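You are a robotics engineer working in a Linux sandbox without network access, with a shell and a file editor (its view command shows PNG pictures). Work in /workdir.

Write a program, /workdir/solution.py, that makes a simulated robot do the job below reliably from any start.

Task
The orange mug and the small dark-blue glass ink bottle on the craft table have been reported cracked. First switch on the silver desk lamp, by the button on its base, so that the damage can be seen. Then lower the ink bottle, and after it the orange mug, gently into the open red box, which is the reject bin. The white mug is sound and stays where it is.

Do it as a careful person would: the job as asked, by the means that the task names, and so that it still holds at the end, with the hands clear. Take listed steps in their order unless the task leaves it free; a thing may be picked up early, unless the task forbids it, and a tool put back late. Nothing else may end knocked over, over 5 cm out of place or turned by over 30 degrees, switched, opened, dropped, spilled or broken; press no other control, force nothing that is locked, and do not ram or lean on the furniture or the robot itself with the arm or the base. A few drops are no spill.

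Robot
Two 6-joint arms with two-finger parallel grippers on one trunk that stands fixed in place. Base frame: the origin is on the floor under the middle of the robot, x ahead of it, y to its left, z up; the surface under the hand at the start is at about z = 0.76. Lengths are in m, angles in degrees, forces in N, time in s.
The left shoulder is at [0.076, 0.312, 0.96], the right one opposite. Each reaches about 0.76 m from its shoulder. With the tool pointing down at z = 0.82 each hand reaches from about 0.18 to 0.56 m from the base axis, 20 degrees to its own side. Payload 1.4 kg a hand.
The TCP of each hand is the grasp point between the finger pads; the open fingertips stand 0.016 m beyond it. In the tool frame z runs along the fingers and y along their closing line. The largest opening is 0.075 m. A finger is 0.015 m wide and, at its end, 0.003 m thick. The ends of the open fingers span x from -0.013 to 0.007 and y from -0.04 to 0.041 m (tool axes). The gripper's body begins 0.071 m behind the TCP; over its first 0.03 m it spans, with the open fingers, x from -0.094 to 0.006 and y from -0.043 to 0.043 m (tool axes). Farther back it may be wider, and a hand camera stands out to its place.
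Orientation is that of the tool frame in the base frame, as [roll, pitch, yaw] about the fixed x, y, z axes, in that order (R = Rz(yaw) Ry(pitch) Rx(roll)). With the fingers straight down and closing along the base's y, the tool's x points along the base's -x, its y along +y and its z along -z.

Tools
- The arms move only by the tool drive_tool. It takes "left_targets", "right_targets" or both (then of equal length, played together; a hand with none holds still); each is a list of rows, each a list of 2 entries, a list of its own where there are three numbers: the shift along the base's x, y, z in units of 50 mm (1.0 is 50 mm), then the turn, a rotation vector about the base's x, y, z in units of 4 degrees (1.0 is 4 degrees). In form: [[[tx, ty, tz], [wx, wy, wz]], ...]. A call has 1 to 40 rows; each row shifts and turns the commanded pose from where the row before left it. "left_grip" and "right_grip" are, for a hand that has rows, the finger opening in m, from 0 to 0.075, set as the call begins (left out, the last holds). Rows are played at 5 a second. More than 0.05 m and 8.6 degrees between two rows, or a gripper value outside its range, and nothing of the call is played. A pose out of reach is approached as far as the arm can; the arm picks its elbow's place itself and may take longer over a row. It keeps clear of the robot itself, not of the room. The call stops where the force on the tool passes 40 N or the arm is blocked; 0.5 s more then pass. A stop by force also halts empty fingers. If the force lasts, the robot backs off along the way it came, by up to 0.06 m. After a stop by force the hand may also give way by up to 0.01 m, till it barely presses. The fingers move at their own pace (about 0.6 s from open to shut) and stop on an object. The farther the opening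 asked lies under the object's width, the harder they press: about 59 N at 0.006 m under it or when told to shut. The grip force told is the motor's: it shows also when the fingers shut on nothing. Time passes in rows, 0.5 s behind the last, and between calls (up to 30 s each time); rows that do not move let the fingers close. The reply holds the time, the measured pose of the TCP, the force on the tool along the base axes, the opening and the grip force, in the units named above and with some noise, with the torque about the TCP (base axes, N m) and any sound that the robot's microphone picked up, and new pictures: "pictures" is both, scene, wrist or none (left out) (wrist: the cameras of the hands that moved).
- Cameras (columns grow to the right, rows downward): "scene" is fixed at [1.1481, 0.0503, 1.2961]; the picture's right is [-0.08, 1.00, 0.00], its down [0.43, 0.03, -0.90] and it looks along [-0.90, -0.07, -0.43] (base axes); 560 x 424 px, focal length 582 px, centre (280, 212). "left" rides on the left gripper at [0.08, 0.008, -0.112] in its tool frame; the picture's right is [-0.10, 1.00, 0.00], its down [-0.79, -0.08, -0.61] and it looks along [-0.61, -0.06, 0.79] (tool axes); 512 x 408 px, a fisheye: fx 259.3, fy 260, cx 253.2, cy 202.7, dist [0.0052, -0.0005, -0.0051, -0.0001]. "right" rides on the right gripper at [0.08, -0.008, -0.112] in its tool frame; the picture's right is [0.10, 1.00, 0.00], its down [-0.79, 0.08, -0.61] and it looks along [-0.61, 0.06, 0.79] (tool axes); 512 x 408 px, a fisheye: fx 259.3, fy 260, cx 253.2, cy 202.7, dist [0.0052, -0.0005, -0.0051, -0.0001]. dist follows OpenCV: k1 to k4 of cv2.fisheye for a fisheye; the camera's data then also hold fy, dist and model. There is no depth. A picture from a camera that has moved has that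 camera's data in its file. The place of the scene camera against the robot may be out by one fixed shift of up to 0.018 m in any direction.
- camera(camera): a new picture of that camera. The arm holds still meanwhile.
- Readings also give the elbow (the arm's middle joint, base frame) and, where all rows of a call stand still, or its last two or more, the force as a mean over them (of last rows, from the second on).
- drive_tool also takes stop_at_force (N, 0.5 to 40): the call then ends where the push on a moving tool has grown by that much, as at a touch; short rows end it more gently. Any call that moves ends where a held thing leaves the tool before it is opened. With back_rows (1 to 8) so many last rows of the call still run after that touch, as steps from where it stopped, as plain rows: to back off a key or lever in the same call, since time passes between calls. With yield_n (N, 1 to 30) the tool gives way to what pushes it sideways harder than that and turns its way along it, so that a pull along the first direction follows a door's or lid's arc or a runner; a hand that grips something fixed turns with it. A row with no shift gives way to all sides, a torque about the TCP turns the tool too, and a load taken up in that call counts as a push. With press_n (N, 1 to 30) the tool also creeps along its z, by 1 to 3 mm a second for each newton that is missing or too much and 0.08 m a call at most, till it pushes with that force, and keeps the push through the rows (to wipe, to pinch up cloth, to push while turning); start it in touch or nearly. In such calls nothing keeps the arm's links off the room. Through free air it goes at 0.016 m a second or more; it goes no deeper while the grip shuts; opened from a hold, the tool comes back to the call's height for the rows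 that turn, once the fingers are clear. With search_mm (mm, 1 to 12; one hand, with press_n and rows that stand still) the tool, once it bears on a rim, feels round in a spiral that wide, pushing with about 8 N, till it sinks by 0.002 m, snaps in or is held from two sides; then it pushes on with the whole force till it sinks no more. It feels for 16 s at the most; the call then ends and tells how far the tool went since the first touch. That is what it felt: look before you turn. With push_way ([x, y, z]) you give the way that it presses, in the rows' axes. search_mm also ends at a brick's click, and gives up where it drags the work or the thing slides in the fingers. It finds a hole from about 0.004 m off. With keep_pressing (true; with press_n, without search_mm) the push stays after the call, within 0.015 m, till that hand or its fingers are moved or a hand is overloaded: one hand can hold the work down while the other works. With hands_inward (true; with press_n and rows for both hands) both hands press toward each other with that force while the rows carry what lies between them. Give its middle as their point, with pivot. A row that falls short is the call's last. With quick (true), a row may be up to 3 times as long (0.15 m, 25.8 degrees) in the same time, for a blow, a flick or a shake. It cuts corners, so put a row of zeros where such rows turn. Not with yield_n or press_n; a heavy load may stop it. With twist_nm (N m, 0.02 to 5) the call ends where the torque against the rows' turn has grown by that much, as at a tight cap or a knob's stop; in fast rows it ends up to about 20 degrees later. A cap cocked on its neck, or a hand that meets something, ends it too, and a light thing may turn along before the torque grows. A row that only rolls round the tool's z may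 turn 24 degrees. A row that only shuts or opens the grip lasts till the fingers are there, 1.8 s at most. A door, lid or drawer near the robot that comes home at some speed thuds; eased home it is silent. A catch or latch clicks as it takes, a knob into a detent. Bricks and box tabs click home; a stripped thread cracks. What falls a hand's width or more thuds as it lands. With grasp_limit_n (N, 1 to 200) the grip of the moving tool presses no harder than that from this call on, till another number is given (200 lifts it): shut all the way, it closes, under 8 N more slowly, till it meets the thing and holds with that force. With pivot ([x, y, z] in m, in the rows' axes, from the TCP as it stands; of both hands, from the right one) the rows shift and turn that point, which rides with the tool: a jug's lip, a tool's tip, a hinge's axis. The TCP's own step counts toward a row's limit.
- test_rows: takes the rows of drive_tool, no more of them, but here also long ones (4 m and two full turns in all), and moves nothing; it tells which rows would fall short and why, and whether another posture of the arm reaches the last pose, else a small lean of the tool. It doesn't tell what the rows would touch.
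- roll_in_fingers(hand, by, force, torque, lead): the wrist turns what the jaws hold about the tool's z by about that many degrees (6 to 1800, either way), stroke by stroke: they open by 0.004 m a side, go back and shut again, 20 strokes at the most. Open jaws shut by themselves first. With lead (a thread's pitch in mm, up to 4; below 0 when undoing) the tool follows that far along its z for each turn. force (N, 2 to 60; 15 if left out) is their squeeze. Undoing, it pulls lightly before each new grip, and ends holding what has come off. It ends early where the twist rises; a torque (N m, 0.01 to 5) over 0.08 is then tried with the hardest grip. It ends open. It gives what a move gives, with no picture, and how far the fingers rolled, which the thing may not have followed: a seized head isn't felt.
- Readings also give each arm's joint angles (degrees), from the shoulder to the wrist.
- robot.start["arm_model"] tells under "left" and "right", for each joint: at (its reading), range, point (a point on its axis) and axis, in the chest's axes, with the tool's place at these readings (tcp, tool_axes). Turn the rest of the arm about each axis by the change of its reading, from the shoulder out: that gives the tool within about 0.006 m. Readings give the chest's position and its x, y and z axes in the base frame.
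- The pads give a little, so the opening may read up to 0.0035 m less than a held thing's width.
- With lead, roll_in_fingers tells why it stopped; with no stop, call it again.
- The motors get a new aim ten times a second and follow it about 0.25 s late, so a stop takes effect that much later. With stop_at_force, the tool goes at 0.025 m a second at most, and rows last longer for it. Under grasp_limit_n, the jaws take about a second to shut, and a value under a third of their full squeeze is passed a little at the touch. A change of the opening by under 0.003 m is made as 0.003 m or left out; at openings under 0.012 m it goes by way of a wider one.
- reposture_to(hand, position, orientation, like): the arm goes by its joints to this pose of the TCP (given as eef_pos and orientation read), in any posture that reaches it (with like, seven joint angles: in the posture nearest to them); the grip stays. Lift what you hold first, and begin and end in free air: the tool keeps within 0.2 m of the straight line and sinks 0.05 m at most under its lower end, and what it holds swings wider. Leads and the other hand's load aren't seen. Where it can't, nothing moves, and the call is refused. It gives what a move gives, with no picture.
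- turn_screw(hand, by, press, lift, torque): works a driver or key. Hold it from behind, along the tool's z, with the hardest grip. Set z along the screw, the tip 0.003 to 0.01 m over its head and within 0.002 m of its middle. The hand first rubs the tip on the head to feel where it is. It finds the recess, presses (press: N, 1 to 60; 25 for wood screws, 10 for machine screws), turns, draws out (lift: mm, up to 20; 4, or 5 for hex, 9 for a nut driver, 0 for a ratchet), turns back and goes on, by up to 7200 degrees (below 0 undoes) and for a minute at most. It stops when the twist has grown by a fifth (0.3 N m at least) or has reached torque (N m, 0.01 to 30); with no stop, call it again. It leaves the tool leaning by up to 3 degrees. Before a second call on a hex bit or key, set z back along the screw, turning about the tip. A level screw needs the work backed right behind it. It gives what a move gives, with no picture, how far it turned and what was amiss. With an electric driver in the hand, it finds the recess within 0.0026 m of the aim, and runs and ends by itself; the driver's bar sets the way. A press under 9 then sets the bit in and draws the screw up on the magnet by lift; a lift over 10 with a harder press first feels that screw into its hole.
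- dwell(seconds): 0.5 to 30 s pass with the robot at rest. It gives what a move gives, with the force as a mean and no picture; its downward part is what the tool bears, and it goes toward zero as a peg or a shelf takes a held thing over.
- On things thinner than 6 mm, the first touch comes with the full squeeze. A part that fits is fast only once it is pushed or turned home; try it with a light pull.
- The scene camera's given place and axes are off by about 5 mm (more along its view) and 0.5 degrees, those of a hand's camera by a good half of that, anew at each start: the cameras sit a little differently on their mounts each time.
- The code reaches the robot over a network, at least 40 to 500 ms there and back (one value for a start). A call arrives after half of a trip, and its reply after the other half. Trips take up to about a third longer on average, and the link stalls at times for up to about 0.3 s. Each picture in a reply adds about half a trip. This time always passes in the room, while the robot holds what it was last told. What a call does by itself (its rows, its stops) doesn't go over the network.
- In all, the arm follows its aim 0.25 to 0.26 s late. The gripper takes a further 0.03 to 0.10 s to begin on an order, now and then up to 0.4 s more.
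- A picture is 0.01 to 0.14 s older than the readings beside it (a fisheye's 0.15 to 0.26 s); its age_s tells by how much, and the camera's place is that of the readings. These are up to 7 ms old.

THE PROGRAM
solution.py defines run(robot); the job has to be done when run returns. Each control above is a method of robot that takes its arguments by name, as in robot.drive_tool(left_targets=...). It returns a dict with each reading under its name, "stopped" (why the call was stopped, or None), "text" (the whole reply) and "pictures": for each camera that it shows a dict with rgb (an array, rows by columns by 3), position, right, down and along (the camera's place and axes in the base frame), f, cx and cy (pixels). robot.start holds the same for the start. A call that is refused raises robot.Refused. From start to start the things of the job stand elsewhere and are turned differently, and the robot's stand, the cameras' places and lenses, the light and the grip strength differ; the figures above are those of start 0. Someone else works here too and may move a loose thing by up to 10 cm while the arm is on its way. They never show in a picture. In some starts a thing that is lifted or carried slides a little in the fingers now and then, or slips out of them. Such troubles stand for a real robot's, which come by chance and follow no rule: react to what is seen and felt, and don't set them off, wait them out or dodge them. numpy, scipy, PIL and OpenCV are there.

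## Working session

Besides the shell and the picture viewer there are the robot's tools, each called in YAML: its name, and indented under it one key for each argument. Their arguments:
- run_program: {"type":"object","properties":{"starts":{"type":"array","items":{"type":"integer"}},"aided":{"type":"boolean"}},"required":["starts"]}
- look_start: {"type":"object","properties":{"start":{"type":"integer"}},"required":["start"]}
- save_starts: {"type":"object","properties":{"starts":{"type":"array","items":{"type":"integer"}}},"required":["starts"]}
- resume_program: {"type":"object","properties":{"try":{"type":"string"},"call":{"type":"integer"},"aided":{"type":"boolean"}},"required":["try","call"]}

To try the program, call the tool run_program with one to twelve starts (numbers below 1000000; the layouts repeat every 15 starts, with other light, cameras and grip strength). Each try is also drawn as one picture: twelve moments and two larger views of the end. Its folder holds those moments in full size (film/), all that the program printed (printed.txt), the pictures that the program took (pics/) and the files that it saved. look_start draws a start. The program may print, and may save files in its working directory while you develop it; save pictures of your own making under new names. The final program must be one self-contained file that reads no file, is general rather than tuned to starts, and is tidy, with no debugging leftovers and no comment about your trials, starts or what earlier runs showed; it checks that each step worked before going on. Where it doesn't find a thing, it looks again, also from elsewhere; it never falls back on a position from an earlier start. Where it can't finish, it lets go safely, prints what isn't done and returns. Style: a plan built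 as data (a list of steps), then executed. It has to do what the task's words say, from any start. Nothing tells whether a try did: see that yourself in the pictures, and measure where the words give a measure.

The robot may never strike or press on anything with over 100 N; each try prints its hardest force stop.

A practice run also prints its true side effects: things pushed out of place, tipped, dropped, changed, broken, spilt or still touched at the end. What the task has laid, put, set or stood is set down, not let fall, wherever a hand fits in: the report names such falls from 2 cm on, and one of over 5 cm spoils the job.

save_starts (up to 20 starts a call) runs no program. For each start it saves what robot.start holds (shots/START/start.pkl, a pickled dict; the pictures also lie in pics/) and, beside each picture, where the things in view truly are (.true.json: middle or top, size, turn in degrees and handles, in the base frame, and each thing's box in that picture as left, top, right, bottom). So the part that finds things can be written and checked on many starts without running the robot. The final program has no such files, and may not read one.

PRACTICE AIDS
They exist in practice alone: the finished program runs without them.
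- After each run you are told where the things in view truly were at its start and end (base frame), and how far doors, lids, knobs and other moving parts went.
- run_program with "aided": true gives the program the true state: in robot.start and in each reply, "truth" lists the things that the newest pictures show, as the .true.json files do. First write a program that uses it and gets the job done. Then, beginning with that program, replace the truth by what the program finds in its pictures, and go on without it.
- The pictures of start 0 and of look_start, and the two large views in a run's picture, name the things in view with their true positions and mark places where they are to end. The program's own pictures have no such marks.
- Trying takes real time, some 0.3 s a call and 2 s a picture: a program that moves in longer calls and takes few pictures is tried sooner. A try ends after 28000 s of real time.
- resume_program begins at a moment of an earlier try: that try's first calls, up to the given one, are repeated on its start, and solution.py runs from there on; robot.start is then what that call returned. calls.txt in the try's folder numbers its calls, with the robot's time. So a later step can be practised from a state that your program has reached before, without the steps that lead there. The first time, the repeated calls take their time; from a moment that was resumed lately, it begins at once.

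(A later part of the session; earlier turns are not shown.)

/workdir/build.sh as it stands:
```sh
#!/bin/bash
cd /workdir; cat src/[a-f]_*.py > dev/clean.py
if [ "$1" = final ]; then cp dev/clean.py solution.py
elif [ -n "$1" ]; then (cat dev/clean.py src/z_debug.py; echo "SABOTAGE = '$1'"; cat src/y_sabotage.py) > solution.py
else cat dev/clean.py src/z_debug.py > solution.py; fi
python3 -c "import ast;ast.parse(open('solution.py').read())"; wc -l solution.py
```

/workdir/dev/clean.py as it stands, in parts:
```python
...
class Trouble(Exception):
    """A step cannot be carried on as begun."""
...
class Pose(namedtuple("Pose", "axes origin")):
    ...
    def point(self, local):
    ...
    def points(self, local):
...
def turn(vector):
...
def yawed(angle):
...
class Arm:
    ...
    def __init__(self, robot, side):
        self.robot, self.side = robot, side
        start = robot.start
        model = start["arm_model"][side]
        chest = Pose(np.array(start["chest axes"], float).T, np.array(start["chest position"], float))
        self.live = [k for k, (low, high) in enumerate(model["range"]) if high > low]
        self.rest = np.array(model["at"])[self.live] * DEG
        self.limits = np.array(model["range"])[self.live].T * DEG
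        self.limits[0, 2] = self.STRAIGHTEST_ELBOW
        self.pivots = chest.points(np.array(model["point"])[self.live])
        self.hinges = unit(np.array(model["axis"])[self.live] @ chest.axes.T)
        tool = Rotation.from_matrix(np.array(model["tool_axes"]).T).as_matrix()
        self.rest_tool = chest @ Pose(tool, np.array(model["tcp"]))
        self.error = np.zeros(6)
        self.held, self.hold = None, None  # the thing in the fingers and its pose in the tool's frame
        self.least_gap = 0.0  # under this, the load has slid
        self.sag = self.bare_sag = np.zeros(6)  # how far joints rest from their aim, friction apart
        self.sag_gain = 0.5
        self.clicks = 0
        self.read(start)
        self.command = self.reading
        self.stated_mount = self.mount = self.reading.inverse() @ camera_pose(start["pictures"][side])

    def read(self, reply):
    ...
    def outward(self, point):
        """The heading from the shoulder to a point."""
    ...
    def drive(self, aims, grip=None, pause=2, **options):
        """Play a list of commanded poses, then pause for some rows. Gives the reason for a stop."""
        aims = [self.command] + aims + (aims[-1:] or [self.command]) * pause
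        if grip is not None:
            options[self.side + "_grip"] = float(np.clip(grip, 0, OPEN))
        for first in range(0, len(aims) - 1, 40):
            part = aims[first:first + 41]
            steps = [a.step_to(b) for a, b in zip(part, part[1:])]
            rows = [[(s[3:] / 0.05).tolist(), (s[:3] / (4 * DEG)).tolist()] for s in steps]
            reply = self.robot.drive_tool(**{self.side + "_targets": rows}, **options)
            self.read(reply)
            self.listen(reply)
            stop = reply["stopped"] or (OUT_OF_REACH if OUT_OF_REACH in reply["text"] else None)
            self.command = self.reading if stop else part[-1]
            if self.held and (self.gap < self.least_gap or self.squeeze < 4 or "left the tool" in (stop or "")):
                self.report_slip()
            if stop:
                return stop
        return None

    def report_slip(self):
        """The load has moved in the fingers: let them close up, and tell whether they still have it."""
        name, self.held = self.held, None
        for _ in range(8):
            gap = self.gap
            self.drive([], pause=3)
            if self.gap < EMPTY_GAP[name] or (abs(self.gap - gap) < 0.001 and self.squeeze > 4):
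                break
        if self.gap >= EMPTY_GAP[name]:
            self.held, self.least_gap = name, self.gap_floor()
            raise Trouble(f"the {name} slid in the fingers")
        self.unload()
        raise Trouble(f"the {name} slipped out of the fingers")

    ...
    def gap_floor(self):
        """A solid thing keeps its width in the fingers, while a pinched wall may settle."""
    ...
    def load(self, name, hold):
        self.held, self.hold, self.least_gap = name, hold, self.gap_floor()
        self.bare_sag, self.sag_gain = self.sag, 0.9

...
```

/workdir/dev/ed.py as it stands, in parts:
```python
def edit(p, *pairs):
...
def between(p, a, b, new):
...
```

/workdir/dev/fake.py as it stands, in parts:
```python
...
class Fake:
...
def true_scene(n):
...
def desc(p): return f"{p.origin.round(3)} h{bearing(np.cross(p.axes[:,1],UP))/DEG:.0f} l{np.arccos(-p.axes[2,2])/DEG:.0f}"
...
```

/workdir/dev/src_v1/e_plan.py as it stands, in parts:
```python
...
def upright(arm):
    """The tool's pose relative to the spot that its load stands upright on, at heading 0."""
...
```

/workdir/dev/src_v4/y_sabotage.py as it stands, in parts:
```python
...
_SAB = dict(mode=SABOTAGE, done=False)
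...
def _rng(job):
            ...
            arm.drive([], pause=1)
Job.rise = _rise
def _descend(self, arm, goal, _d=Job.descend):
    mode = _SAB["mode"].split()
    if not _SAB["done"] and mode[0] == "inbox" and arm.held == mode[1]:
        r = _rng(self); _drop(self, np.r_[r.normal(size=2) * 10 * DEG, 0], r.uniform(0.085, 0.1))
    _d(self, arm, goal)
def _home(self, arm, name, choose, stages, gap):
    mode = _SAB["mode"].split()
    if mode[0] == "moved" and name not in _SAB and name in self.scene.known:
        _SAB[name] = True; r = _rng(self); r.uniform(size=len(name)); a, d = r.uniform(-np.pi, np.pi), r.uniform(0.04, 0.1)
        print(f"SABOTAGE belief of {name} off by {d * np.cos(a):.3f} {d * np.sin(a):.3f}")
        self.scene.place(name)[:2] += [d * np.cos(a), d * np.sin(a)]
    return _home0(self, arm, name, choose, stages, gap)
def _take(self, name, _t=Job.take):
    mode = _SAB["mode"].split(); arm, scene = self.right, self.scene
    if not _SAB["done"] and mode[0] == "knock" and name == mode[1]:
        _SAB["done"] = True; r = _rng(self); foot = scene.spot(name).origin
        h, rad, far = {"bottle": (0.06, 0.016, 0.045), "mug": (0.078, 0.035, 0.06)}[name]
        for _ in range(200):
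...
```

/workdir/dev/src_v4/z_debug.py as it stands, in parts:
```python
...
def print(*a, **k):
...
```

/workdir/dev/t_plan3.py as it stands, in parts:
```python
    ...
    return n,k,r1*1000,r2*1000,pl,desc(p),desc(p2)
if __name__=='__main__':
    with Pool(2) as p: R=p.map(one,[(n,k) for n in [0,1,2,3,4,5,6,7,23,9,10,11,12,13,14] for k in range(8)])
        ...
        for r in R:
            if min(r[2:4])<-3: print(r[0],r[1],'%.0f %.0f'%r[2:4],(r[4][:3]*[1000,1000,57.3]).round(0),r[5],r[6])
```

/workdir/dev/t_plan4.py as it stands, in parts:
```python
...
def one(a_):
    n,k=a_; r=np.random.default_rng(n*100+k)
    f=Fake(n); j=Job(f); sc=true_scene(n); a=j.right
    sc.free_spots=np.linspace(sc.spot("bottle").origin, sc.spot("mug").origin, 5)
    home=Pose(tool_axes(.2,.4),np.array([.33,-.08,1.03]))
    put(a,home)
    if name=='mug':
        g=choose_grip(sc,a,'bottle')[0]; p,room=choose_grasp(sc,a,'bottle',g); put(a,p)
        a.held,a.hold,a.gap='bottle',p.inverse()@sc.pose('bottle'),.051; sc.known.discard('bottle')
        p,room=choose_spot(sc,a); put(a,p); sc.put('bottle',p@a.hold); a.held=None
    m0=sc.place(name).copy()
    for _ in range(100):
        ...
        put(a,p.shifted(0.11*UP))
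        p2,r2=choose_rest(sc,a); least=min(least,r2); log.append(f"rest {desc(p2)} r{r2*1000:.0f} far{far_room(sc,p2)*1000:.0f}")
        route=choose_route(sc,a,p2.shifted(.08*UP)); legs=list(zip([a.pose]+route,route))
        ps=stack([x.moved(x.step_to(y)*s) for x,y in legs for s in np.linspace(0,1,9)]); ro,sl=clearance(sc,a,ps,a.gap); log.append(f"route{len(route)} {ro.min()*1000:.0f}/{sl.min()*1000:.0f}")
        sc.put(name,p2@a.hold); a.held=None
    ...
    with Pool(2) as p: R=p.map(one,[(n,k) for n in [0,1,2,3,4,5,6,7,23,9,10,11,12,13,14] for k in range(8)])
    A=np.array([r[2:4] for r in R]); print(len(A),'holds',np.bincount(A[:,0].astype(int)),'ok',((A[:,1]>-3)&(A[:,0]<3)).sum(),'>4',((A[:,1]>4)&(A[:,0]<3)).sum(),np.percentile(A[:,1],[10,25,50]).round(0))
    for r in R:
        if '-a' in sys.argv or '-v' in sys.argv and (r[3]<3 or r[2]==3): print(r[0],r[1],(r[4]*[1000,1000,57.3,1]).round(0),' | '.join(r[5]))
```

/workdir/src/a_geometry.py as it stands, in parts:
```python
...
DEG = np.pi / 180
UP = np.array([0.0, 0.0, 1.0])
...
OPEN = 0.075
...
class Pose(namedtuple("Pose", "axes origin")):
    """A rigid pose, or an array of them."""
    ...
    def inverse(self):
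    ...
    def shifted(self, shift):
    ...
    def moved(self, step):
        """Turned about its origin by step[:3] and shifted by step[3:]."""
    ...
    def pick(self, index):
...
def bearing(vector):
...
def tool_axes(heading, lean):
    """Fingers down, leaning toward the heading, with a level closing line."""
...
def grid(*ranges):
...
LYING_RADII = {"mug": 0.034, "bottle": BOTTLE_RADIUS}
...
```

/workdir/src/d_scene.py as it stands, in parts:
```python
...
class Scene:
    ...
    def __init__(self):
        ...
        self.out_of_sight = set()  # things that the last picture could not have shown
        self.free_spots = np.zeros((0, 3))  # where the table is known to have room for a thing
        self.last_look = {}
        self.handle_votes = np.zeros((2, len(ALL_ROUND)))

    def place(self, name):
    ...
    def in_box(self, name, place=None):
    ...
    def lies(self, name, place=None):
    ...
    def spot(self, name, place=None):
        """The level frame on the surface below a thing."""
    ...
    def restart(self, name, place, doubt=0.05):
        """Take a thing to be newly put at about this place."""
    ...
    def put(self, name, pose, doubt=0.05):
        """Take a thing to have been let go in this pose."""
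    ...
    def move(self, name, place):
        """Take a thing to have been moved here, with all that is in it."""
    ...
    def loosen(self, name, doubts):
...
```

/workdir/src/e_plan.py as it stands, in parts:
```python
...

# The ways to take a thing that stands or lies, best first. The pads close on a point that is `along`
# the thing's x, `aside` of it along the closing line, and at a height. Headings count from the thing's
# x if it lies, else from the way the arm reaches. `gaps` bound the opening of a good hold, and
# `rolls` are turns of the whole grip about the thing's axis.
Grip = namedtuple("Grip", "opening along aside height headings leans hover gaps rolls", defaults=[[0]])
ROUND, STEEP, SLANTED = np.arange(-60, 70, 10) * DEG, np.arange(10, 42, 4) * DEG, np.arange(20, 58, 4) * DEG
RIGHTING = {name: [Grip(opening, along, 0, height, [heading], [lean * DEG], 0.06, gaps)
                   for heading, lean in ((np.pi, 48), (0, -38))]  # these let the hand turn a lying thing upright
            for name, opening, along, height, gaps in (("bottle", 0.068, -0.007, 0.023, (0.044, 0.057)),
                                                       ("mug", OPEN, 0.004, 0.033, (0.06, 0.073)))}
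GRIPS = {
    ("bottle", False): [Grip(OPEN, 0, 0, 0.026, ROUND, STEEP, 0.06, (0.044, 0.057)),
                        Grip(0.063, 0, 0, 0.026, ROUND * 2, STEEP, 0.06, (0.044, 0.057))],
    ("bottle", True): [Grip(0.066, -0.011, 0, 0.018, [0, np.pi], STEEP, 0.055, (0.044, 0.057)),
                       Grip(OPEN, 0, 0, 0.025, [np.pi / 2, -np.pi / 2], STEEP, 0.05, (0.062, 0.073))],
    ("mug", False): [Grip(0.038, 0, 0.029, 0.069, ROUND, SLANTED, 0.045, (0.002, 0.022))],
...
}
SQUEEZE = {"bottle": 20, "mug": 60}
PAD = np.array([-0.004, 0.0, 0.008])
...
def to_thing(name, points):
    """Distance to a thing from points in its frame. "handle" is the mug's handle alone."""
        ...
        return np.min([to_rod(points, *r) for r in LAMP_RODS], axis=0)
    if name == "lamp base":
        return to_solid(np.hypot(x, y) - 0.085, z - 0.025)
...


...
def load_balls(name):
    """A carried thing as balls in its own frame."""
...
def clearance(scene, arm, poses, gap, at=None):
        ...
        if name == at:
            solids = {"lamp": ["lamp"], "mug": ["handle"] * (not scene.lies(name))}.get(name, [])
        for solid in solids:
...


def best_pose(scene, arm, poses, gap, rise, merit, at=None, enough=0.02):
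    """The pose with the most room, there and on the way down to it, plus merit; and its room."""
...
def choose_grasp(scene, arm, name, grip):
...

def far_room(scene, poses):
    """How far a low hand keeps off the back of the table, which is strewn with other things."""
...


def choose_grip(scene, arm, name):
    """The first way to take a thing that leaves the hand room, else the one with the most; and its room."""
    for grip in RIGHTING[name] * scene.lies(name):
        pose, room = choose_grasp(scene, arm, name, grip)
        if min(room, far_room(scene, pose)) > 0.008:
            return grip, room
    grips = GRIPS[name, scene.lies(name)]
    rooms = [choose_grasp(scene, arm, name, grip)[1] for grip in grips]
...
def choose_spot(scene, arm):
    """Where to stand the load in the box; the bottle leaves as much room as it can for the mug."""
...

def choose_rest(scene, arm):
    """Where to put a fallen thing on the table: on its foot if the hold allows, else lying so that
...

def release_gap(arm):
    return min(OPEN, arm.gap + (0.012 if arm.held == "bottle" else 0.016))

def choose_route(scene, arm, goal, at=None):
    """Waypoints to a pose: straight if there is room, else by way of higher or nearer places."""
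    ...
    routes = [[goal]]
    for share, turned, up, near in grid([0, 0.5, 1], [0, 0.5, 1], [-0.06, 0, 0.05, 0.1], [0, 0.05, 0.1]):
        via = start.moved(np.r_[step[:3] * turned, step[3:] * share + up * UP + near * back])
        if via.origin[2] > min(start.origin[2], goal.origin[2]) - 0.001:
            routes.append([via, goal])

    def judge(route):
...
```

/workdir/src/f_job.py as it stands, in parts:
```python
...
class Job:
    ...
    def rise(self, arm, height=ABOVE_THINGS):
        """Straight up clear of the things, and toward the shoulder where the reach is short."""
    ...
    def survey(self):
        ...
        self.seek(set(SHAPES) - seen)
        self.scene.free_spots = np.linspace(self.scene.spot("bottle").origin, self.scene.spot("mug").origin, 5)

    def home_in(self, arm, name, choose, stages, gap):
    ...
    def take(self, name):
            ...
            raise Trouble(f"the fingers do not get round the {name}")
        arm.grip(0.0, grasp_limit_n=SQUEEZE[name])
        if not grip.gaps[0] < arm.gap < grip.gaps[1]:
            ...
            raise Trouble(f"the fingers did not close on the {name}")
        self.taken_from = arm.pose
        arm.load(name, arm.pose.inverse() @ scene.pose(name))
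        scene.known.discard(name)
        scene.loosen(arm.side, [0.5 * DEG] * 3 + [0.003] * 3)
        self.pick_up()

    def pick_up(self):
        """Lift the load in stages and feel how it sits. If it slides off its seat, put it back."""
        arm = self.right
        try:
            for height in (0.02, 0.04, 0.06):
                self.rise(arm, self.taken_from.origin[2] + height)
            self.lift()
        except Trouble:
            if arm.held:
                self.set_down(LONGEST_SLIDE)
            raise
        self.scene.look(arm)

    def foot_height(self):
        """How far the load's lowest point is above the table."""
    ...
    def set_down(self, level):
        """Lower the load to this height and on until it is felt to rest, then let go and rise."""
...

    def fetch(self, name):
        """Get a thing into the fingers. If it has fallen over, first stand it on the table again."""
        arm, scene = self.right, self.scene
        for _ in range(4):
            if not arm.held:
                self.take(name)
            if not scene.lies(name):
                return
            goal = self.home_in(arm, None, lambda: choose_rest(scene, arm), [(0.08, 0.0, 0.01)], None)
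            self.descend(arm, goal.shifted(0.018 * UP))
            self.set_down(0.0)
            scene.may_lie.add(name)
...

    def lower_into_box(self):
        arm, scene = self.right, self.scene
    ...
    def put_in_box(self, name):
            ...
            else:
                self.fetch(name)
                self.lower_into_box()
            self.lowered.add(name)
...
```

```bash
cd /workdir && cat > /tmp/e2.py <<'E'
import sys; sys.path.insert(0,'dev')
from ed import *
between('src/e_plan.py', "RIGHTING = {", "SQUEEZE =", '''ROLLS = np.arange(-32, 33, 8) * DEG
LYING_BOTTLE = Grip(0.066, -0.009, 0, 0.02, [0, np.pi], STEEP, 0.055, (0.044, 0.057))
LYING_MUG = Grip(OPEN, 0.002, 0, 0.034, [0, np.pi], np.union1d(STEEP, SLANTED), 0.055, (0.06, 0.073), ROLLS)
GRIPS = {
    ("bottle", False): [Grip(OPEN, 0, 0, 0.026, ROUND, STEEP, 0.06, (0.044, 0.057)),
                        Grip(0.063, 0, 0, 0.026, ROUND * 2, STEEP, 0.06, (0.044, 0.057))],
    ("bottle", True): [LYING_BOTTLE, Grip(OPEN, 0, 0, 0.025, [np.pi / 2, -np.pi / 2], STEEP, 0.05, (0.062, 0.073))],
    ("mug", False): [Grip(0.038, 0, 0.029, 0.069, ROUND, SLANTED, 0.045, (0.002, 0.022))],
    ("mug", True): [LYING_MUG],
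}
# With the fingers slanted toward its foot, the hand can turn a lying thing nearly upright.
RIGHTING = {name: [grip._replace(headings=[np.pi], leans=np.arange(30, 52, 4) * DEG),
                   grip._replace(headings=[0], leans=np.arange(-32, -8, 4) * DEG)]
            for name, grip in (("bottle", LYING_BOTTLE), ("mug", LYING_MUG))}
RIGHTING_TILT = 27 * DEG  # let go at less than this, either thing rocks onto its foot
''')
between('src/e_plan.py', "def choose_rest(", "def release_gap(", '''def choose_stand(scene, arm):
    """Where and how to let go of a fallen thing so that it comes to stand on the table."""
    spots, turns, leans = grid(np.arange(len(scene.free_spots)), np.arange(-120, 130, 10) * DEG, np.arange(-36, 56, 4) * DEG).T
    spots = scene.free_spots[spots.astype(int)]
    loads = Pose(tool_axes(arm.outward(spots) + turns, leans) @ arm.hold.axes, spots)
    tilts = np.arccos(loads.axes[:, 2, 2].clip(-1, 1))
    keep = tilts <= max(RIGHTING_TILT, tilts.min())
    loads = loads.shifted(np.outer(LYING_RADII[arm.held] * np.sin(tilts), UP))
    poses = loads.pick(keep) @ arm.hold.inverse()
    merit = np.minimum(far_room(scene, poses), 0) - 0.003 * np.abs(turns[keep]) - 0.02 * tilts[keep]
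    pose, room = best_pose(scene, arm, poses, release_gap(arm), 0.06, merit)
    return pose, room if tilts.min() < RIGHTING_TILT else -1


''')
edit('src/e_plan.py', ('''    for share, turned, up, near in grid([0, 0.5, 1], [0, 0.5, 1], [-0.06, 0, 0.05, 0.1], [0, 0.05, 0.1]):
        via = start.moved(np.r_[step[:3] * turned, step[3:] * share + up * UP + near * back])
        if via.origin[2] > min(start.origin[2], goal.origin[2]) - 0.001:
            routes.append([via, goal])
''','''    for axes in (start.axes, start.moved(step / 2).axes, goal.axes, tool_axes(bearing(-back), 20 * DEG)):
        for share, up, near in grid([0, 0.5, 1], [-0.06, 0, 0.05, 0.1], [0, 0.05, 0.1]):
            via = start.origin + step[3:] * share + up * UP + near * back
            if via[2] > min(start.origin[2], goal.origin[2]) - 0.001:
                routes.append([Pose(axes, via), goal])
'''),
("> 0.008:\n            return grip, room", "> 0.004:\n            return grip, room"))
edit('dev/t_plan4.py', ("p2,r2=choose_rest(sc,a);", "p2,r2=choose_stand(sc,a)\n        if r2==-1: h=2; break\n        "+"least=min(least,r2);"), ("least=min(least,r2); least=min(least,r2);","least=min(least,r2);"),
("log.append(f\"route", "least=min(least,sl.min()+.01); log.append(f\"route"),
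("(r[3]<3 or r[2]==3)","(r[3]<3 and r[2]==1)"),("(A[:,0]<3)).sum(),'>4',((A[:,1]>4)&(A[:,0]<3))","(A[:,0]<2)).sum(),'>4',((A[:,1]>4)&(A[:,0]<2))"))
E
python3 /tmp/e2.py && ./build.sh && cd dev && export OMP_NUM_THREADS=1 && python3 t_plan4.py mug -v | cut -c1-200 | head -14; python3 t_plan4.py bottle -v | cut -c1-200 | head -14
```

```text
1535 solution.py
120 holds [ 0 36 84] ok 24 >4 22 [-3. 11. 21.]
0 1 [ 638.   64. -128.    1.] take [0.631 0.055 0.795] h52 l59 r-18 | rest [0.421 0.06  0.817] h145 l32 r30 far157 | route2 30/8 | take [0.394 0.075 0.835] h46 l20 r25
0 2 [545.  13. 113.  -1.] take [0.54  0.021 0.798] h-67 l41 r8 | rest [0.41  0.075 0.826] h-55 l32 r-0 far81 | route1 -3/-197 | take [0.436 0.035 0.835] h46 l20 r24
0 3 [509.  36. 108.   1.] take [0.505 0.035 0.802] h108 l27 r10 | rest [0.428 0.068 0.819] h45 l52 r27 far142 | route1 -7/-104 | take [0.436 0.035 0.835] h46 l20 r33
1 2 [454. -26. 117.  -1.] take [ 0.449 -0.018  0.799] h-63 l31 r33 | rest [0.356 0.02  0.826] h-35 l36 r18 far69 | route1 29/-10 | take [ 0.386 -0.015  0.835] h46 l20 r25
3 3 [476. -49. 111.  -1.] take [ 0.472 -0.039  0.798] h-69 l39 r20 | rest [0.361 0.067 0.823] h-41 l36 r13 far64 | route1 31/-85 | take [0.388 0.036 0.835] h52 l20 r23
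4 7 [505.  50. 119.   1.] take [0.499 0.058 0.799] h-61 l34 r22 | rest [0.507 0.092 0.826] h-80 l36 r-1 far19 | route2 7/-266 | take [0.527 0.052 0.834] h40 l32 r20
6 0 [535. -40. 114.   1.] take [ 0.529 -0.032  0.798] h-66 l43 r17 | rest [ 0.412 -0.024  0.826] h-64 l36 r-1 far87 | route1 22/15 | take [ 0.398 -0.02   0.835] h34 l20 r17
7 0 [591. -10. 154.  -1.] take [ 0.582 -0.007  0.798] h-26 l39 r38 | rest [0.509 0.009 0.823] h146 l36 r21 far115 | route2 24/-140 | take [0.481 0.037 0.834] h34 l28 r20
7 5 [562. -53. 131.   1.] take [ 0.555 -0.046  0.798] h-49 l39 r19 | rest [0.464 0.028 0.826] h-73 l28 r3 far98 | route2 35/-83 | take [ 0.481 -0.018  0.835] h34 l20 r19
23 5 [ 563.   65. -134.    1.] take [0.556 0.059 0.799] h46 l34 r-1 | rest [0.415 0.055 0.826] h147 l36 r14 far110 | route2 15/-457 | take [0.377 0.083 0.834] h46 l28 r23
9 0 [468. -27. -59.  -1.] take [ 0.473 -0.035  0.799] h121 l30 r4 | rest [0.416 0.007 0.826] h153 l36 r21 far112 | route2 25/-52 | take [0.378 0.035 0.834] h40 l28 r21
9 1 [ 587.   10. -146.   -1.] take [0.578 0.005 0.798] h34 l35 r17 | rest [ 0.381 -0.001  0.825] h135 l36 r20 far139 | route2 20/-136 | take [0.344 0.025 0.835] h46 l20 r17
12 3 [551.  40. 177.   1.] take [0.541 0.04  0.798] h-3 l36 r34 | rest [0.431 0.053 0.824] h145 l36 r21 far110 | route2 26/-71 | take [0.394 0.075 0.835] h46 l20 r21
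120 holds [ 0 53 67] ok 46 >4 43 [ 1.  6. 12.]
0 3 [387.  40. 108.   1.] take [0.39  0.029 0.789] h108 l12 r25 | rest [0.427 0.063 0.794] h25 l52 r12 far151 | route1 27/-145 | take [0.414 0.06  0.793] h-4 l14 r20
1 2 [334. -46. 117.  -1.] take [ 0.335 -0.048  0.785] h-63 l30 r28 | rest [0.36  0.02  0.801] h-45 l36 r-2 far66 | route1 27/3 | take [0.365 0.005 0.792] h46 l22 r22
3 2 [356.  23.  74.   1.] take [0.353 0.012 0.789] h74 l12 r6 | rest [0.376 0.065 0.794] h39 l52 r27 far137 | route1 5/-199 | take [0.366 0.055 0.792] h52 l22 r26
6 0 [415. -60. 114.   1.] take [ 0.416 -0.061  0.785] h-66 l30 r38 | rest [ 0.414 -0.027  0.801] h-64 l36 r-6 far85 | route1 33/7 | take [ 0.415 -0.044  0.792] h34 l18 r20
7 1 [385.  55. 105.  -1.] take [0.388 0.044 0.789] h105 l12 r34 | rest [0.478 0.01  0.794] h-3 l52 r25 far162 | route1 51/-157 | take [0.465 0.006 0.792] h34 l18 r20
23 2 [354. 104. -38.   1.] take [0.353 0.105 0.785] h142 l30 r6 | rest [0.382 0.053 0.801] h149 l36 r22 far144 | route1 20/-49 | take [0.369 0.054 0.793] h82 l14 r21
10 7 [293.  23.  51.  -1.] take [0.286 0.014 0.789] h51 l12 r28 | rest [0.377 0.064 0.794] h29 l52 r30 far146 | route1 25/-11 | take [0.365 0.057 0.792] h32 l18 r21
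12 3 [357.  35.   4.  -1.] take [0.346 0.034 0.789] h4 l12 r7 | rest [0.427 0.062 0.794] h15 l52 r18 far121 | route1 28/-171 | take [0.413 0.059 0.791] h6 l30 r21
12 7 [396.  10. 104.   1.] take [ 0.398 -0.001  0.789] h104 l12 r18 | rest [0.427 0.062 0.794] h15 l52 r18 far121 | route1 28/-74 | take [0.413 0.059 0.791] h6 l30 r21
```

```bash
cd /workdir && cat > /tmp/e3.py <<'E'
import sys; sys.path.insert(0,'dev')
from ed import *
old=open('dev/src_v4/e_plan.py').read()
between('src/e_plan.py', "def choose_route(", None, old[old.index("def choose_route("):])
between('src/e_plan.py', "# The ways to take a thing", "PAD =", '''# The ways to take a thing that stands or lies, best first. The pads close on a point that is `along`
# the thing's x, `aside` of it along the closing line, and at a height. Headings count from the thing's
# x if it lies, else from the way the arm reaches. `gaps` bound the opening of a good hold, and
# `rolls` are turns of the whole grip about the thing's axis. A lying thing is taken lightly by its top.
Grip = namedtuple("Grip", "opening along aside height headings leans hover gaps squeeze rolls", defaults=[[0]])
ROUND, STEEP, SLANTED = np.arange(-60, 70, 10) * DEG, np.arange(10, 42, 4) * DEG, np.arange(20, 58, 4) * DEG
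ENDWISE, ROLLS = [0, np.pi], np.arange(-24, 25, 8) * DEG
GRIPS = {
    ("bottle", False): [Grip(OPEN, 0, 0, 0.026, ROUND, STEEP, 0.06, (0.044, 0.057), 20),
                        Grip(0.063, 0, 0, 0.026, ROUND * 2, STEEP, 0.06, (0.044, 0.057), 20)],
    ("bottle", True): [Grip(0.046, 0.031, 0, 0.0255, ENDWISE, STEEP, 0.05, (0.026, 0.036), 3, ROLLS)],
    ("mug", False): [Grip(0.038, 0, 0.029, 0.069, ROUND, SLANTED, 0.045, (0.002, 0.022), 60)],
    ("mug", True): [Grip(OPEN, 0.027, 0, 0.034, ENDWISE, np.union1d(STEEP, SLANTED), 0.055, (0.06, 0.073), 6, ROLLS)],
}
''')
between('src/e_plan.py', "def far_room(", "def choose_grip(", "")
between('src/e_plan.py', "    for grip in RIGHTING[name]", "    grips = GRIPS", "")
between('src/e_plan.py', "def choose_stand(", "def release_gap(", "")
edit('src/e_plan.py', ('"mug": ["handle"] * (not scene.lies(name))}', '"mug": ["handle"]}'))
edit('src/d_scene.py', ('''        self.free_spots = np.zeros((0, 3))  # where the table is known to have room for a thing
''',''))
edit('src/c_arm.py',
("self.least_gap = 0.0  # under this, the load has slid", "self.least_gap = self.least_squeeze = 0.0  # under these, the load has slid"),
("self.squeeze < 4 or", "self.squeeze < self.least_squeeze or"),
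("and self.squeeze > 4)", "and self.squeeze > self.least_squeeze)"),
('''        self.held, self.hold, self.least_gap = name, hold, self.gap_floor()
''','''        self.held, self.hold = name, hold
        self.least_gap, self.least_squeeze = self.gap_floor(), min(4, self.squeeze / 4)
'''))
edit('src/f_job.py',
('''        self.scene.free_spots = np.linspace(self.scene.spot("bottle").origin, self.scene.spot("mug").origin, 5)
''',''),
("grasp_limit_n=SQUEEZE[name]", "grasp_limit_n=grip.squeeze"),
('''        self.taken_from = arm.pose
        arm.load(name, arm.pose.inverse() @ scene.pose(name))
        scene.known.discard(name)
        scene.loosen(arm.side, [0.5 * DEG] * 3 + [0.003] * 3)
        self.pick_up()
''','''        self.taken_from = arm.pose
        arm.load(name, arm.pose.inverse() @ scene.pose(name))
        scene.known.discard(name)
        scene.loosen(arm.side, [0.5 * DEG] * 3 + [0.003] * 3)

    def stand_up(self):
        """Lift a lying thing by its top, so that it swings upright in the fingers, and set it down."""
        arm = self.right
        level, lying = self.foot_height(), arm.pose @ arm.hold
        pivot = Pose(np.eye(3), arm.pose.point(PAD))
        swing = Pose(turn(90 * DEG * np.cross(lying.axes[:, 2], UP)), pivot.origin) @ pivot.inverse()
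        arm.hold = arm.pose.inverse() @ swing @ lying
        try:
            for height in np.linspace(0, level - self.foot_height() + 0.022, 4)[1:]:
                self.rise(arm, self.taken_from.origin[2] + height)
        finally:
            if arm.held:
                self.set_down(level)
'''))
between('src/f_job.py', "    def fetch(", "    def lower_into_box(", '''    def fetch(self, name):
        """Take a thing up. If it has fallen over, first stand it on its foot again."""
        for _ in range(4):
            self.take(name)
            if not self.scene.lies(name):
                return self.pick_up()
            self.scene.may_lie.add(name)
            self.stand_up()
        raise Trouble(f"the {name} does not stand")

''')
edit('src/f_job.py', ("                self.fetch(name)\n", "                if not arm.held:\n                    self.fetch(name)\n"))
edit('src/y_sabotage.py', ("grasp_limit_n=SQUEEZE[name]", "grasp_limit_n=GRIPS[name, False][0].squeeze"),
("Job.rise = _rise\n", '''Job.rise = _rise
def _pick(self, _p=Job.pick_up):
    _p(self); mode = _SAB["mode"].split(); arm = self.right; name = arm.held
    if mode[0] == "fell" and name in mode[1:] and not _SAB.get("lay" + name) and _SAB.get("n" + name, 0) < 4:
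        _SAB["n" + name] = _SAB.get("n" + name, 0) + 1; r = _rng(self); r.uniform(size=len(name) + 5 * _SAB["n" + name])
        print(f"SABOTAGE fell {name}")
        if name == "bottle":
            a = r.uniform(-np.pi, np.pi); goal = arm.pose.moved(np.r_[yawed(a)[:, 0] * 14 * DEG, 0.02, 0, 0]); arm.move(goal); arm.move(goal.shifted((0.045 - self.foot_height()) * UP))
        else: arm.move(arm.pose.shifted((r.uniform(0.06, 0.1) - self.foot_height()) * UP))
        arm.held = None
        arm.drive([], grip=max(0.0125, arm.gap + 0.004), pause=2)
        arm.drive([], grip=0.0, pause=4, grasp_limit_n=GRIPS[name, False][0].squeeze); arm.held = name
        arm.drive([], pause=1)
def _stand(self, _s=Job.stand_up):
    _SAB["lay" + self.right.held] = True; _s(self)
Job.pick_up, Job.stand_up = _pick, _stand
TRIES = 12
'''))
E
python3 /tmp/e3.py && ./build.sh "fell mug" && cat > dev/t_plan4.py <<'E'
# fallen things: room for the grip
from fake import *
import clean
from multiprocessing import Pool
name=sys.argv[1]
def one(a_):
    n,k=a_; r=np.random.default_rng(n*100+k)
    f=Fake(n); j=Job(f); sc=true_scene(n); a=j.right
    home=Pose(tool_axes(.2,.4),np.array([.33,-.08,1.03]))
    put(a,home)
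    if name=='mug':
        g=choose_grip(sc,a,'bottle')[0]; p,room=choose_grasp(sc,a,'bottle',g); put(a,p)
        a.held,a.hold,a.gap='bottle',p.inverse()@sc.pose('bottle'),.051; sc.known.discard('bottle')
        p,room=choose_spot(sc,a); put(a,p); sc.put('bottle',p@a.hold); a.held=None
    m0=sc.place(name).copy()
    for _ in range(100):
        an=r.uniform(-np.pi,np.pi); d=r.uniform(.02,.1); sc.restart(name,np.r_[m0[:2]+d*np.array([np.cos(an),np.sin(an)]),r.uniform(-np.pi,np.pi),r.choice([-1,1])])
        b=load_balls(name); pts=sc.pose(name).points(b[:,:3])
        if not sc.in_box(name) and min((to_thing(s,sc.pose(nm).inverse().points(pts))-b[:,3]).min() for s,nm in(('box','box'),('lamp base','lamp'),('mug','mug')) if nm!=name)>0: break
    put(a,home); a.gap=OPEN
    g=choose_grip(sc,a,name)[0]; p,r1=choose_grasp(sc,a,name,g)
    return n,k,r1*1000,np.degrees(np.arcsin(p.axes[2,1])),sc.place(name).copy(),desc(p)
if __name__=='__main__':
    with Pool(2) as p: R=p.map(one,[(n,k) for n in [0,1,2,3,4,5,6,7,23,9,10,11,12,13,14] for k in range(8)])
    A=np.array([r[2:4] for r in R]); print(len(A),'ok',(A[:,0]>-3).sum(),'>3',(A[:,0]>3).sum(),np.percentile(A[:,0],[10,25,50]).round(0),'roll',np.percentile(abs(A[:,1]),[25,50,75,90]).round(0))
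    for r in R:
        if '-v' in sys.argv and r[2]<-3: print(r[0],r[1],'%.0f %.0f'%r[2:4],(r[4]*[1000,1000,57.3,1]).round(0),r[5])
E
cd dev && export OMP_NUM_THREADS=1 && python3 t_plan4.py mug | cut -c1-200 | head -14; python3 t_plan4.py bottle | cut -c1-200 | head -14
```

```text
1593 solution.py
120 ok 112 >3 77 [-2. -0.  5.] roll [ 8. 16. 24. 24.]
120 ok 120 >3 114 [ 5. 12. 21.] roll [ 0.  0.  8. 16.]
```

run_program:
  starts: [302,303,306,307]
  aided: true

```text
start 302: the program ran to its end; ended at 460 s after 203 calls; force stops 0; side effects: gift box open is still touched; gift mug was dropped, not set down; gift mug was let fall 13 cm into its place; picture: runs/029_start302/film.png
truly, at the start (base frame, m): desk lamp switch middle [0.353, 0.127, 0.782], slid to -0.0 (shut 0.0, open 0.002); blue ink bottle middle [0.32, -0.04, 0.794], turned -90.0 degrees; open gift box middle [0.314, -0.239, 0.8], turned -53.0 degrees; gift mug middle [0.459, -0.02, 0.805], turned 0.0 degrees; lid middle [0.32, -0.04, 0.823], turned -90.0 degrees; marker pen middle [0.54, -0.14, 0.769], turned -82.0 degrees; transfer mug middle [0.399, -0.44, 0.805], turned 0.0 degrees; desk lamp middle [0.4, 0.199, 0.988], turned 180.0 degrees; glue stick middle [0.56, -0.02, 0.808], turned -90.0 degrees; roll of washi tape middle [0.55, -0.28, 0.767], turned -90.0 degrees; pencil middle [0.585, -0.14, 0.764], turned -95.0 degrees; roll of washi tape middle [0.58, -0.33, 0.767], turned -90.0 degrees; roll of washi tape middle [0.55, -0.38, 0.767], turned -90.0 degrees; pulp coaster middle [0.57, 0.5, 0.761], turned -90.0 degrees
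truly, at the end (base frame, m): desk lamp switch middle [0.353, 0.127, 0.782], slid to -0.0 (shut 0.0, open 0.002); blue ink bottle middle [0.306, -0.272, 0.8], turned -71.0 degrees; open gift box middle [0.332, -0.233, 0.801], turned -52.0 degrees; gift mug middle [0.361, -0.225, 0.791], turned 139.0 degrees; lid middle [0.306, -0.272, 0.83], turned -71.0 degrees; roll of washi tape middle [0.55, -0.28, 0.767], turned -90.0 degrees; marker pen middle [0.54, -0.14, 0.769], turned -82.0 degrees; transfer mug middle [0.399, -0.44, 0.805], turned 0.0 degrees; pencil middle [0.585, -0.14, 0.764], turned -95.0 degrees; roll of washi tape middle [0.58, -0.33, 0.767], turned -90.0 degrees; roll of washi tape middle [0.55, -0.38, 0.767], turned -90.0 degrees; glue stick middle [0.56, -0.02, 0.808], turned -90.0 degrees; desk lamp middle [0.4, 0.199, 0.988], turned 180.0 degrees; leather coaster middle [0.7, -0.21, 0.762], turned -90.0 degrees; leather coaster middle [0.705, -0.095, 0.762], turned -90.0 degrees; memo pad middle [0.59, -0.5, 0.764], turned -91.0 degrees
truly, parts that move: desk lamp switch slides from 0 (shut) to 2 (open) mm: -0 at the start, -0 to 1.5 on the way, -0 at the end
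Trouble (lower the orange mug into the red box): the mug slipped out of the fingers
Trouble (lower the orange mug into the red box): something is in the way of the right hand
Trouble (lower the orange mug into the red box): something is in the way of the right hand
Trouble (lower the orange mug into the red box): the mug slipped out of the fingers
Trouble (lower the orange mug into the red box): the mug slid in the fingers
Trouble (lower the orange mug into the red box): the hand cannot get at the box
Trouble (lower the orange mug into the red box): the hand cannot get at the box
Trouble (lower the orange mug into the red box): the mug slipped out of the fingers
Trouble (lower the orange mug into the red box): something is in the way of the right hand
Trouble (lower the orange mug into the red box): something is in the way of the right hand
Trouble (lower the orange mug into the red box): something is in the way of the right hand
Trouble (lower the orange mug into the red box): something is in the way of the right hand
Not done: lower the orange mug into the red box; take the right hand clear

start 303: the program ran to its end; ended at 427 s after 259 calls; force stops 0; side effects: ink bottle was dropped, not set down; picture: runs/029_start303/film.png
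truly, at the start (base frame, m): desk lamp switch middle [0.403, 0.227, 0.782], slid to -0.0 (shut 0.0, open 0.002); blue ink bottle middle [0.37, 0.06, 0.794], turned -90.0 degrees; open gift box middle [0.354, -0.178, 0.8], turned -7.0 degrees; gift mug middle [0.488, 0.023, 0.805], turned 89.0 degrees; lid middle [0.37, 0.06, 0.823], turned -90.0 degrees; desk lamp middle [0.45, 0.299, 0.988], turned 180.0 degrees; transfer mug middle [0.449, -0.34, 0.805], turned 0.0 degrees; marker pen middle [0.59, -0.04, 0.769], turned -82.0 degrees; roll of washi tape middle [0.6, -0.18, 0.767], turned -90.0 degrees
truly, at the end (base frame, m): desk lamp switch middle [0.403, 0.227, 0.782], slid to -0.0 (shut 0.0, open 0.002); blue ink bottle middle [0.276, -0.137, 0.025], turned -135.0 degrees; open gift box middle [0.354, -0.178, 0.8], turned -7.0 degrees; gift mug middle [0.488, 0.023, 0.805], turned 89.0 degrees; desk lamp middle [0.45, 0.299, 0.988], turned 180.0 degrees; transfer mug middle [0.449, -0.34, 0.805], turned 0.0 degrees; marker pen middle [0.59, -0.04, 0.769], turned -82.0 degrees; roll of washi tape middle [0.6, -0.18, 0.767], turned -90.0 degrees; roll of washi tape middle [0.63, -0.23, 0.767], turned -90.0 degrees; pencil middle [0.635, -0.04, 0.764], turned -95.0 degrees; glue stick middle [0.61, 0.08, 0.808], turned -90.0 degrees; roll of washi tape middle [0.6, -0.28, 0.767], turned -90.0 degrees; leather coaster middle [0.75, -0.11, 0.762], turned -90.0 degrees; invitation box middle [0.65, 0.42, 0.766], turned -91.0 degrees
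truly, parts that move: desk lamp switch slides from 0 (shut) to 2 (open) mm: -0 at the start, -0 to 0.9 on the way, -0 at the end
Trouble (lower the ink bottle into the red box): the bottle slipped out of the fingers
Trouble (lower the ink bottle into the red box): cannot find the bottle
Trouble (lower the ink bottle into the red box): cannot find the bottle
Trouble (lower the ink bottle into the red box): cannot find the bottle
Trouble (lower the ink bottle into the red box): cannot find the bottle
Trouble (lower the ink bottle into the red box): cannot find the bottle
Trouble (lower the ink bottle into the red box): cannot find the bottle
Trouble (lower the ink bottle into the red box): cannot find the bottle
Trouble (lower the ink bottle into the red box): cannot find the bottle
Trouble (lower the ink bottle into the red box): cannot find the bottle
Trouble (lower the ink bottle into the red box): cannot find the bottle
Trouble (lower the ink bottle into the red box): cannot find the bottle
Not done: lower the ink bottle into the red box; lower the orange mug into the red box; take the right hand clear

start 306: the program ran to its end; ended at 290 s after 200 calls; force stops 0; side effects: gift mug was dropped, not set down; gift mug was let fall 6 cm into its place; picture: runs/029_start306/film.png
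truly, at the start (base frame, m): desk lamp switch middle [0.453, 0.127, 0.782], slid to -0.0 (shut 0.0, open 0.002); blue ink bottle middle [0.42, -0.04, 0.794], turned -90.0 degrees; open gift box middle [0.482, -0.229, 0.8], turned 112.0 degrees; gift mug middle [0.559, -0.02, 0.805], turned 0.0 degrees; lid middle [0.42, -0.04, 0.823], turned -90.0 degrees; desk lamp middle [0.5, 0.199, 0.988], turned 180.0 degrees; transfer mug middle [0.499, -0.44, 0.805], turned 0.0 degrees
truly, at the end (base frame, m): desk lamp switch middle [0.453, 0.127, 0.782], slid to -0.0 (shut 0.0, open 0.002); blue ink bottle middle [0.511, -0.202, 0.798], turned -102.0 degrees; open gift box middle [0.482, -0.229, 0.8], turned 112.0 degrees; gift mug middle [0.566, -0.013, 0.787], turned -53.0 degrees; lid middle [0.511, -0.202, 0.827], turned -102.0 degrees; desk lamp middle [0.5, 0.199, 0.988], turned 180.0 degrees; transfer mug middle [0.499, -0.44, 0.805], turned 0.0 degrees
truly, parts that move: desk lamp switch slides from 0 (shut) to 2 (open) mm: -0 at the start, -0 to 0.9 on the way, -0 at the end
Trouble (lower the orange mug into the red box): the mug slipped out of the fingers
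Trouble (lower the orange mug into the red box): there is no room for the hand at the mug
Trouble (lower the orange mug into the red box): there is no room for the hand at the mug
Trouble (lower the orange mug into the red box): there is no room for the hand at the mug
Trouble (lower the orange mug into the red box): there is no room for the hand at the mug
Trouble (lower the orange mug into the red box): there is no room for the hand at the mug
Trouble (lower the orange mug into the red box): there is no room for the hand at the mug
Trouble (lower the orange mug into the red box): there is no room for the hand at the mug
Trouble (lower the orange mug into the red box): there is no room for the hand at the mug
Trouble (lower the orange mug into the red box): there is no room for the hand at the mug
Trouble (lower the orange mug into the red box): there is no room for the hand at the mug
Trouble (lower the orange mug into the red box): there is no room for the hand at the mug
Not done: lower the orange mug into the red box; take the right hand clear

start 307: the program ran to its end; ended at 199 s after 120 calls; force stops 0; side effects: none; picture: runs/029_start307/film.png
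truly, at the start (base frame, m): desk lamp switch middle [0.503, 0.177, 0.782], slid to -0.0 (shut 0.0, open 0.002); blue ink bottle middle [0.47, 0.01, 0.794], turned -90.0 degrees; open gift box middle [0.466, -0.188, 0.8], turned -125.0 degrees; gift mug middle [0.609, 0.03, 0.805], turned 0.0 degrees; lid middle [0.47, 0.01, 0.823], turned -90.0 degrees; desk lamp middle [0.55, 0.249, 0.988], turned 180.0 degrees
truly, at the end (base frame, m): desk lamp switch middle [0.503, 0.177, 0.782], slid to -0.0 (shut 0.0, open 0.002); blue ink bottle middle [0.46, -0.168, 0.798], turned -78.0 degrees; open gift box middle [0.444, -0.207, 0.8], turned -131.0 degrees; gift mug middle [0.415, -0.233, 0.809], turned -73.0 degrees; lid middle [0.46, -0.168, 0.827], turned -78.0 degrees; desk lamp middle [0.55, 0.249, 0.988], turned 180.0 degrees; transfer mug middle [0.549, -0.39, 0.805], turned 0.0 degrees
truly, parts that move: desk lamp switch slides from 0 (shut) to 2 (open) mm: -0 at the start, -0 to 0.9 on the way, -0 at the end
Trouble (lower the orange mug into the red box): the mug slipped out of the fingers
Trouble (lower the orange mug into the red box): something is in the way of the mug
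```

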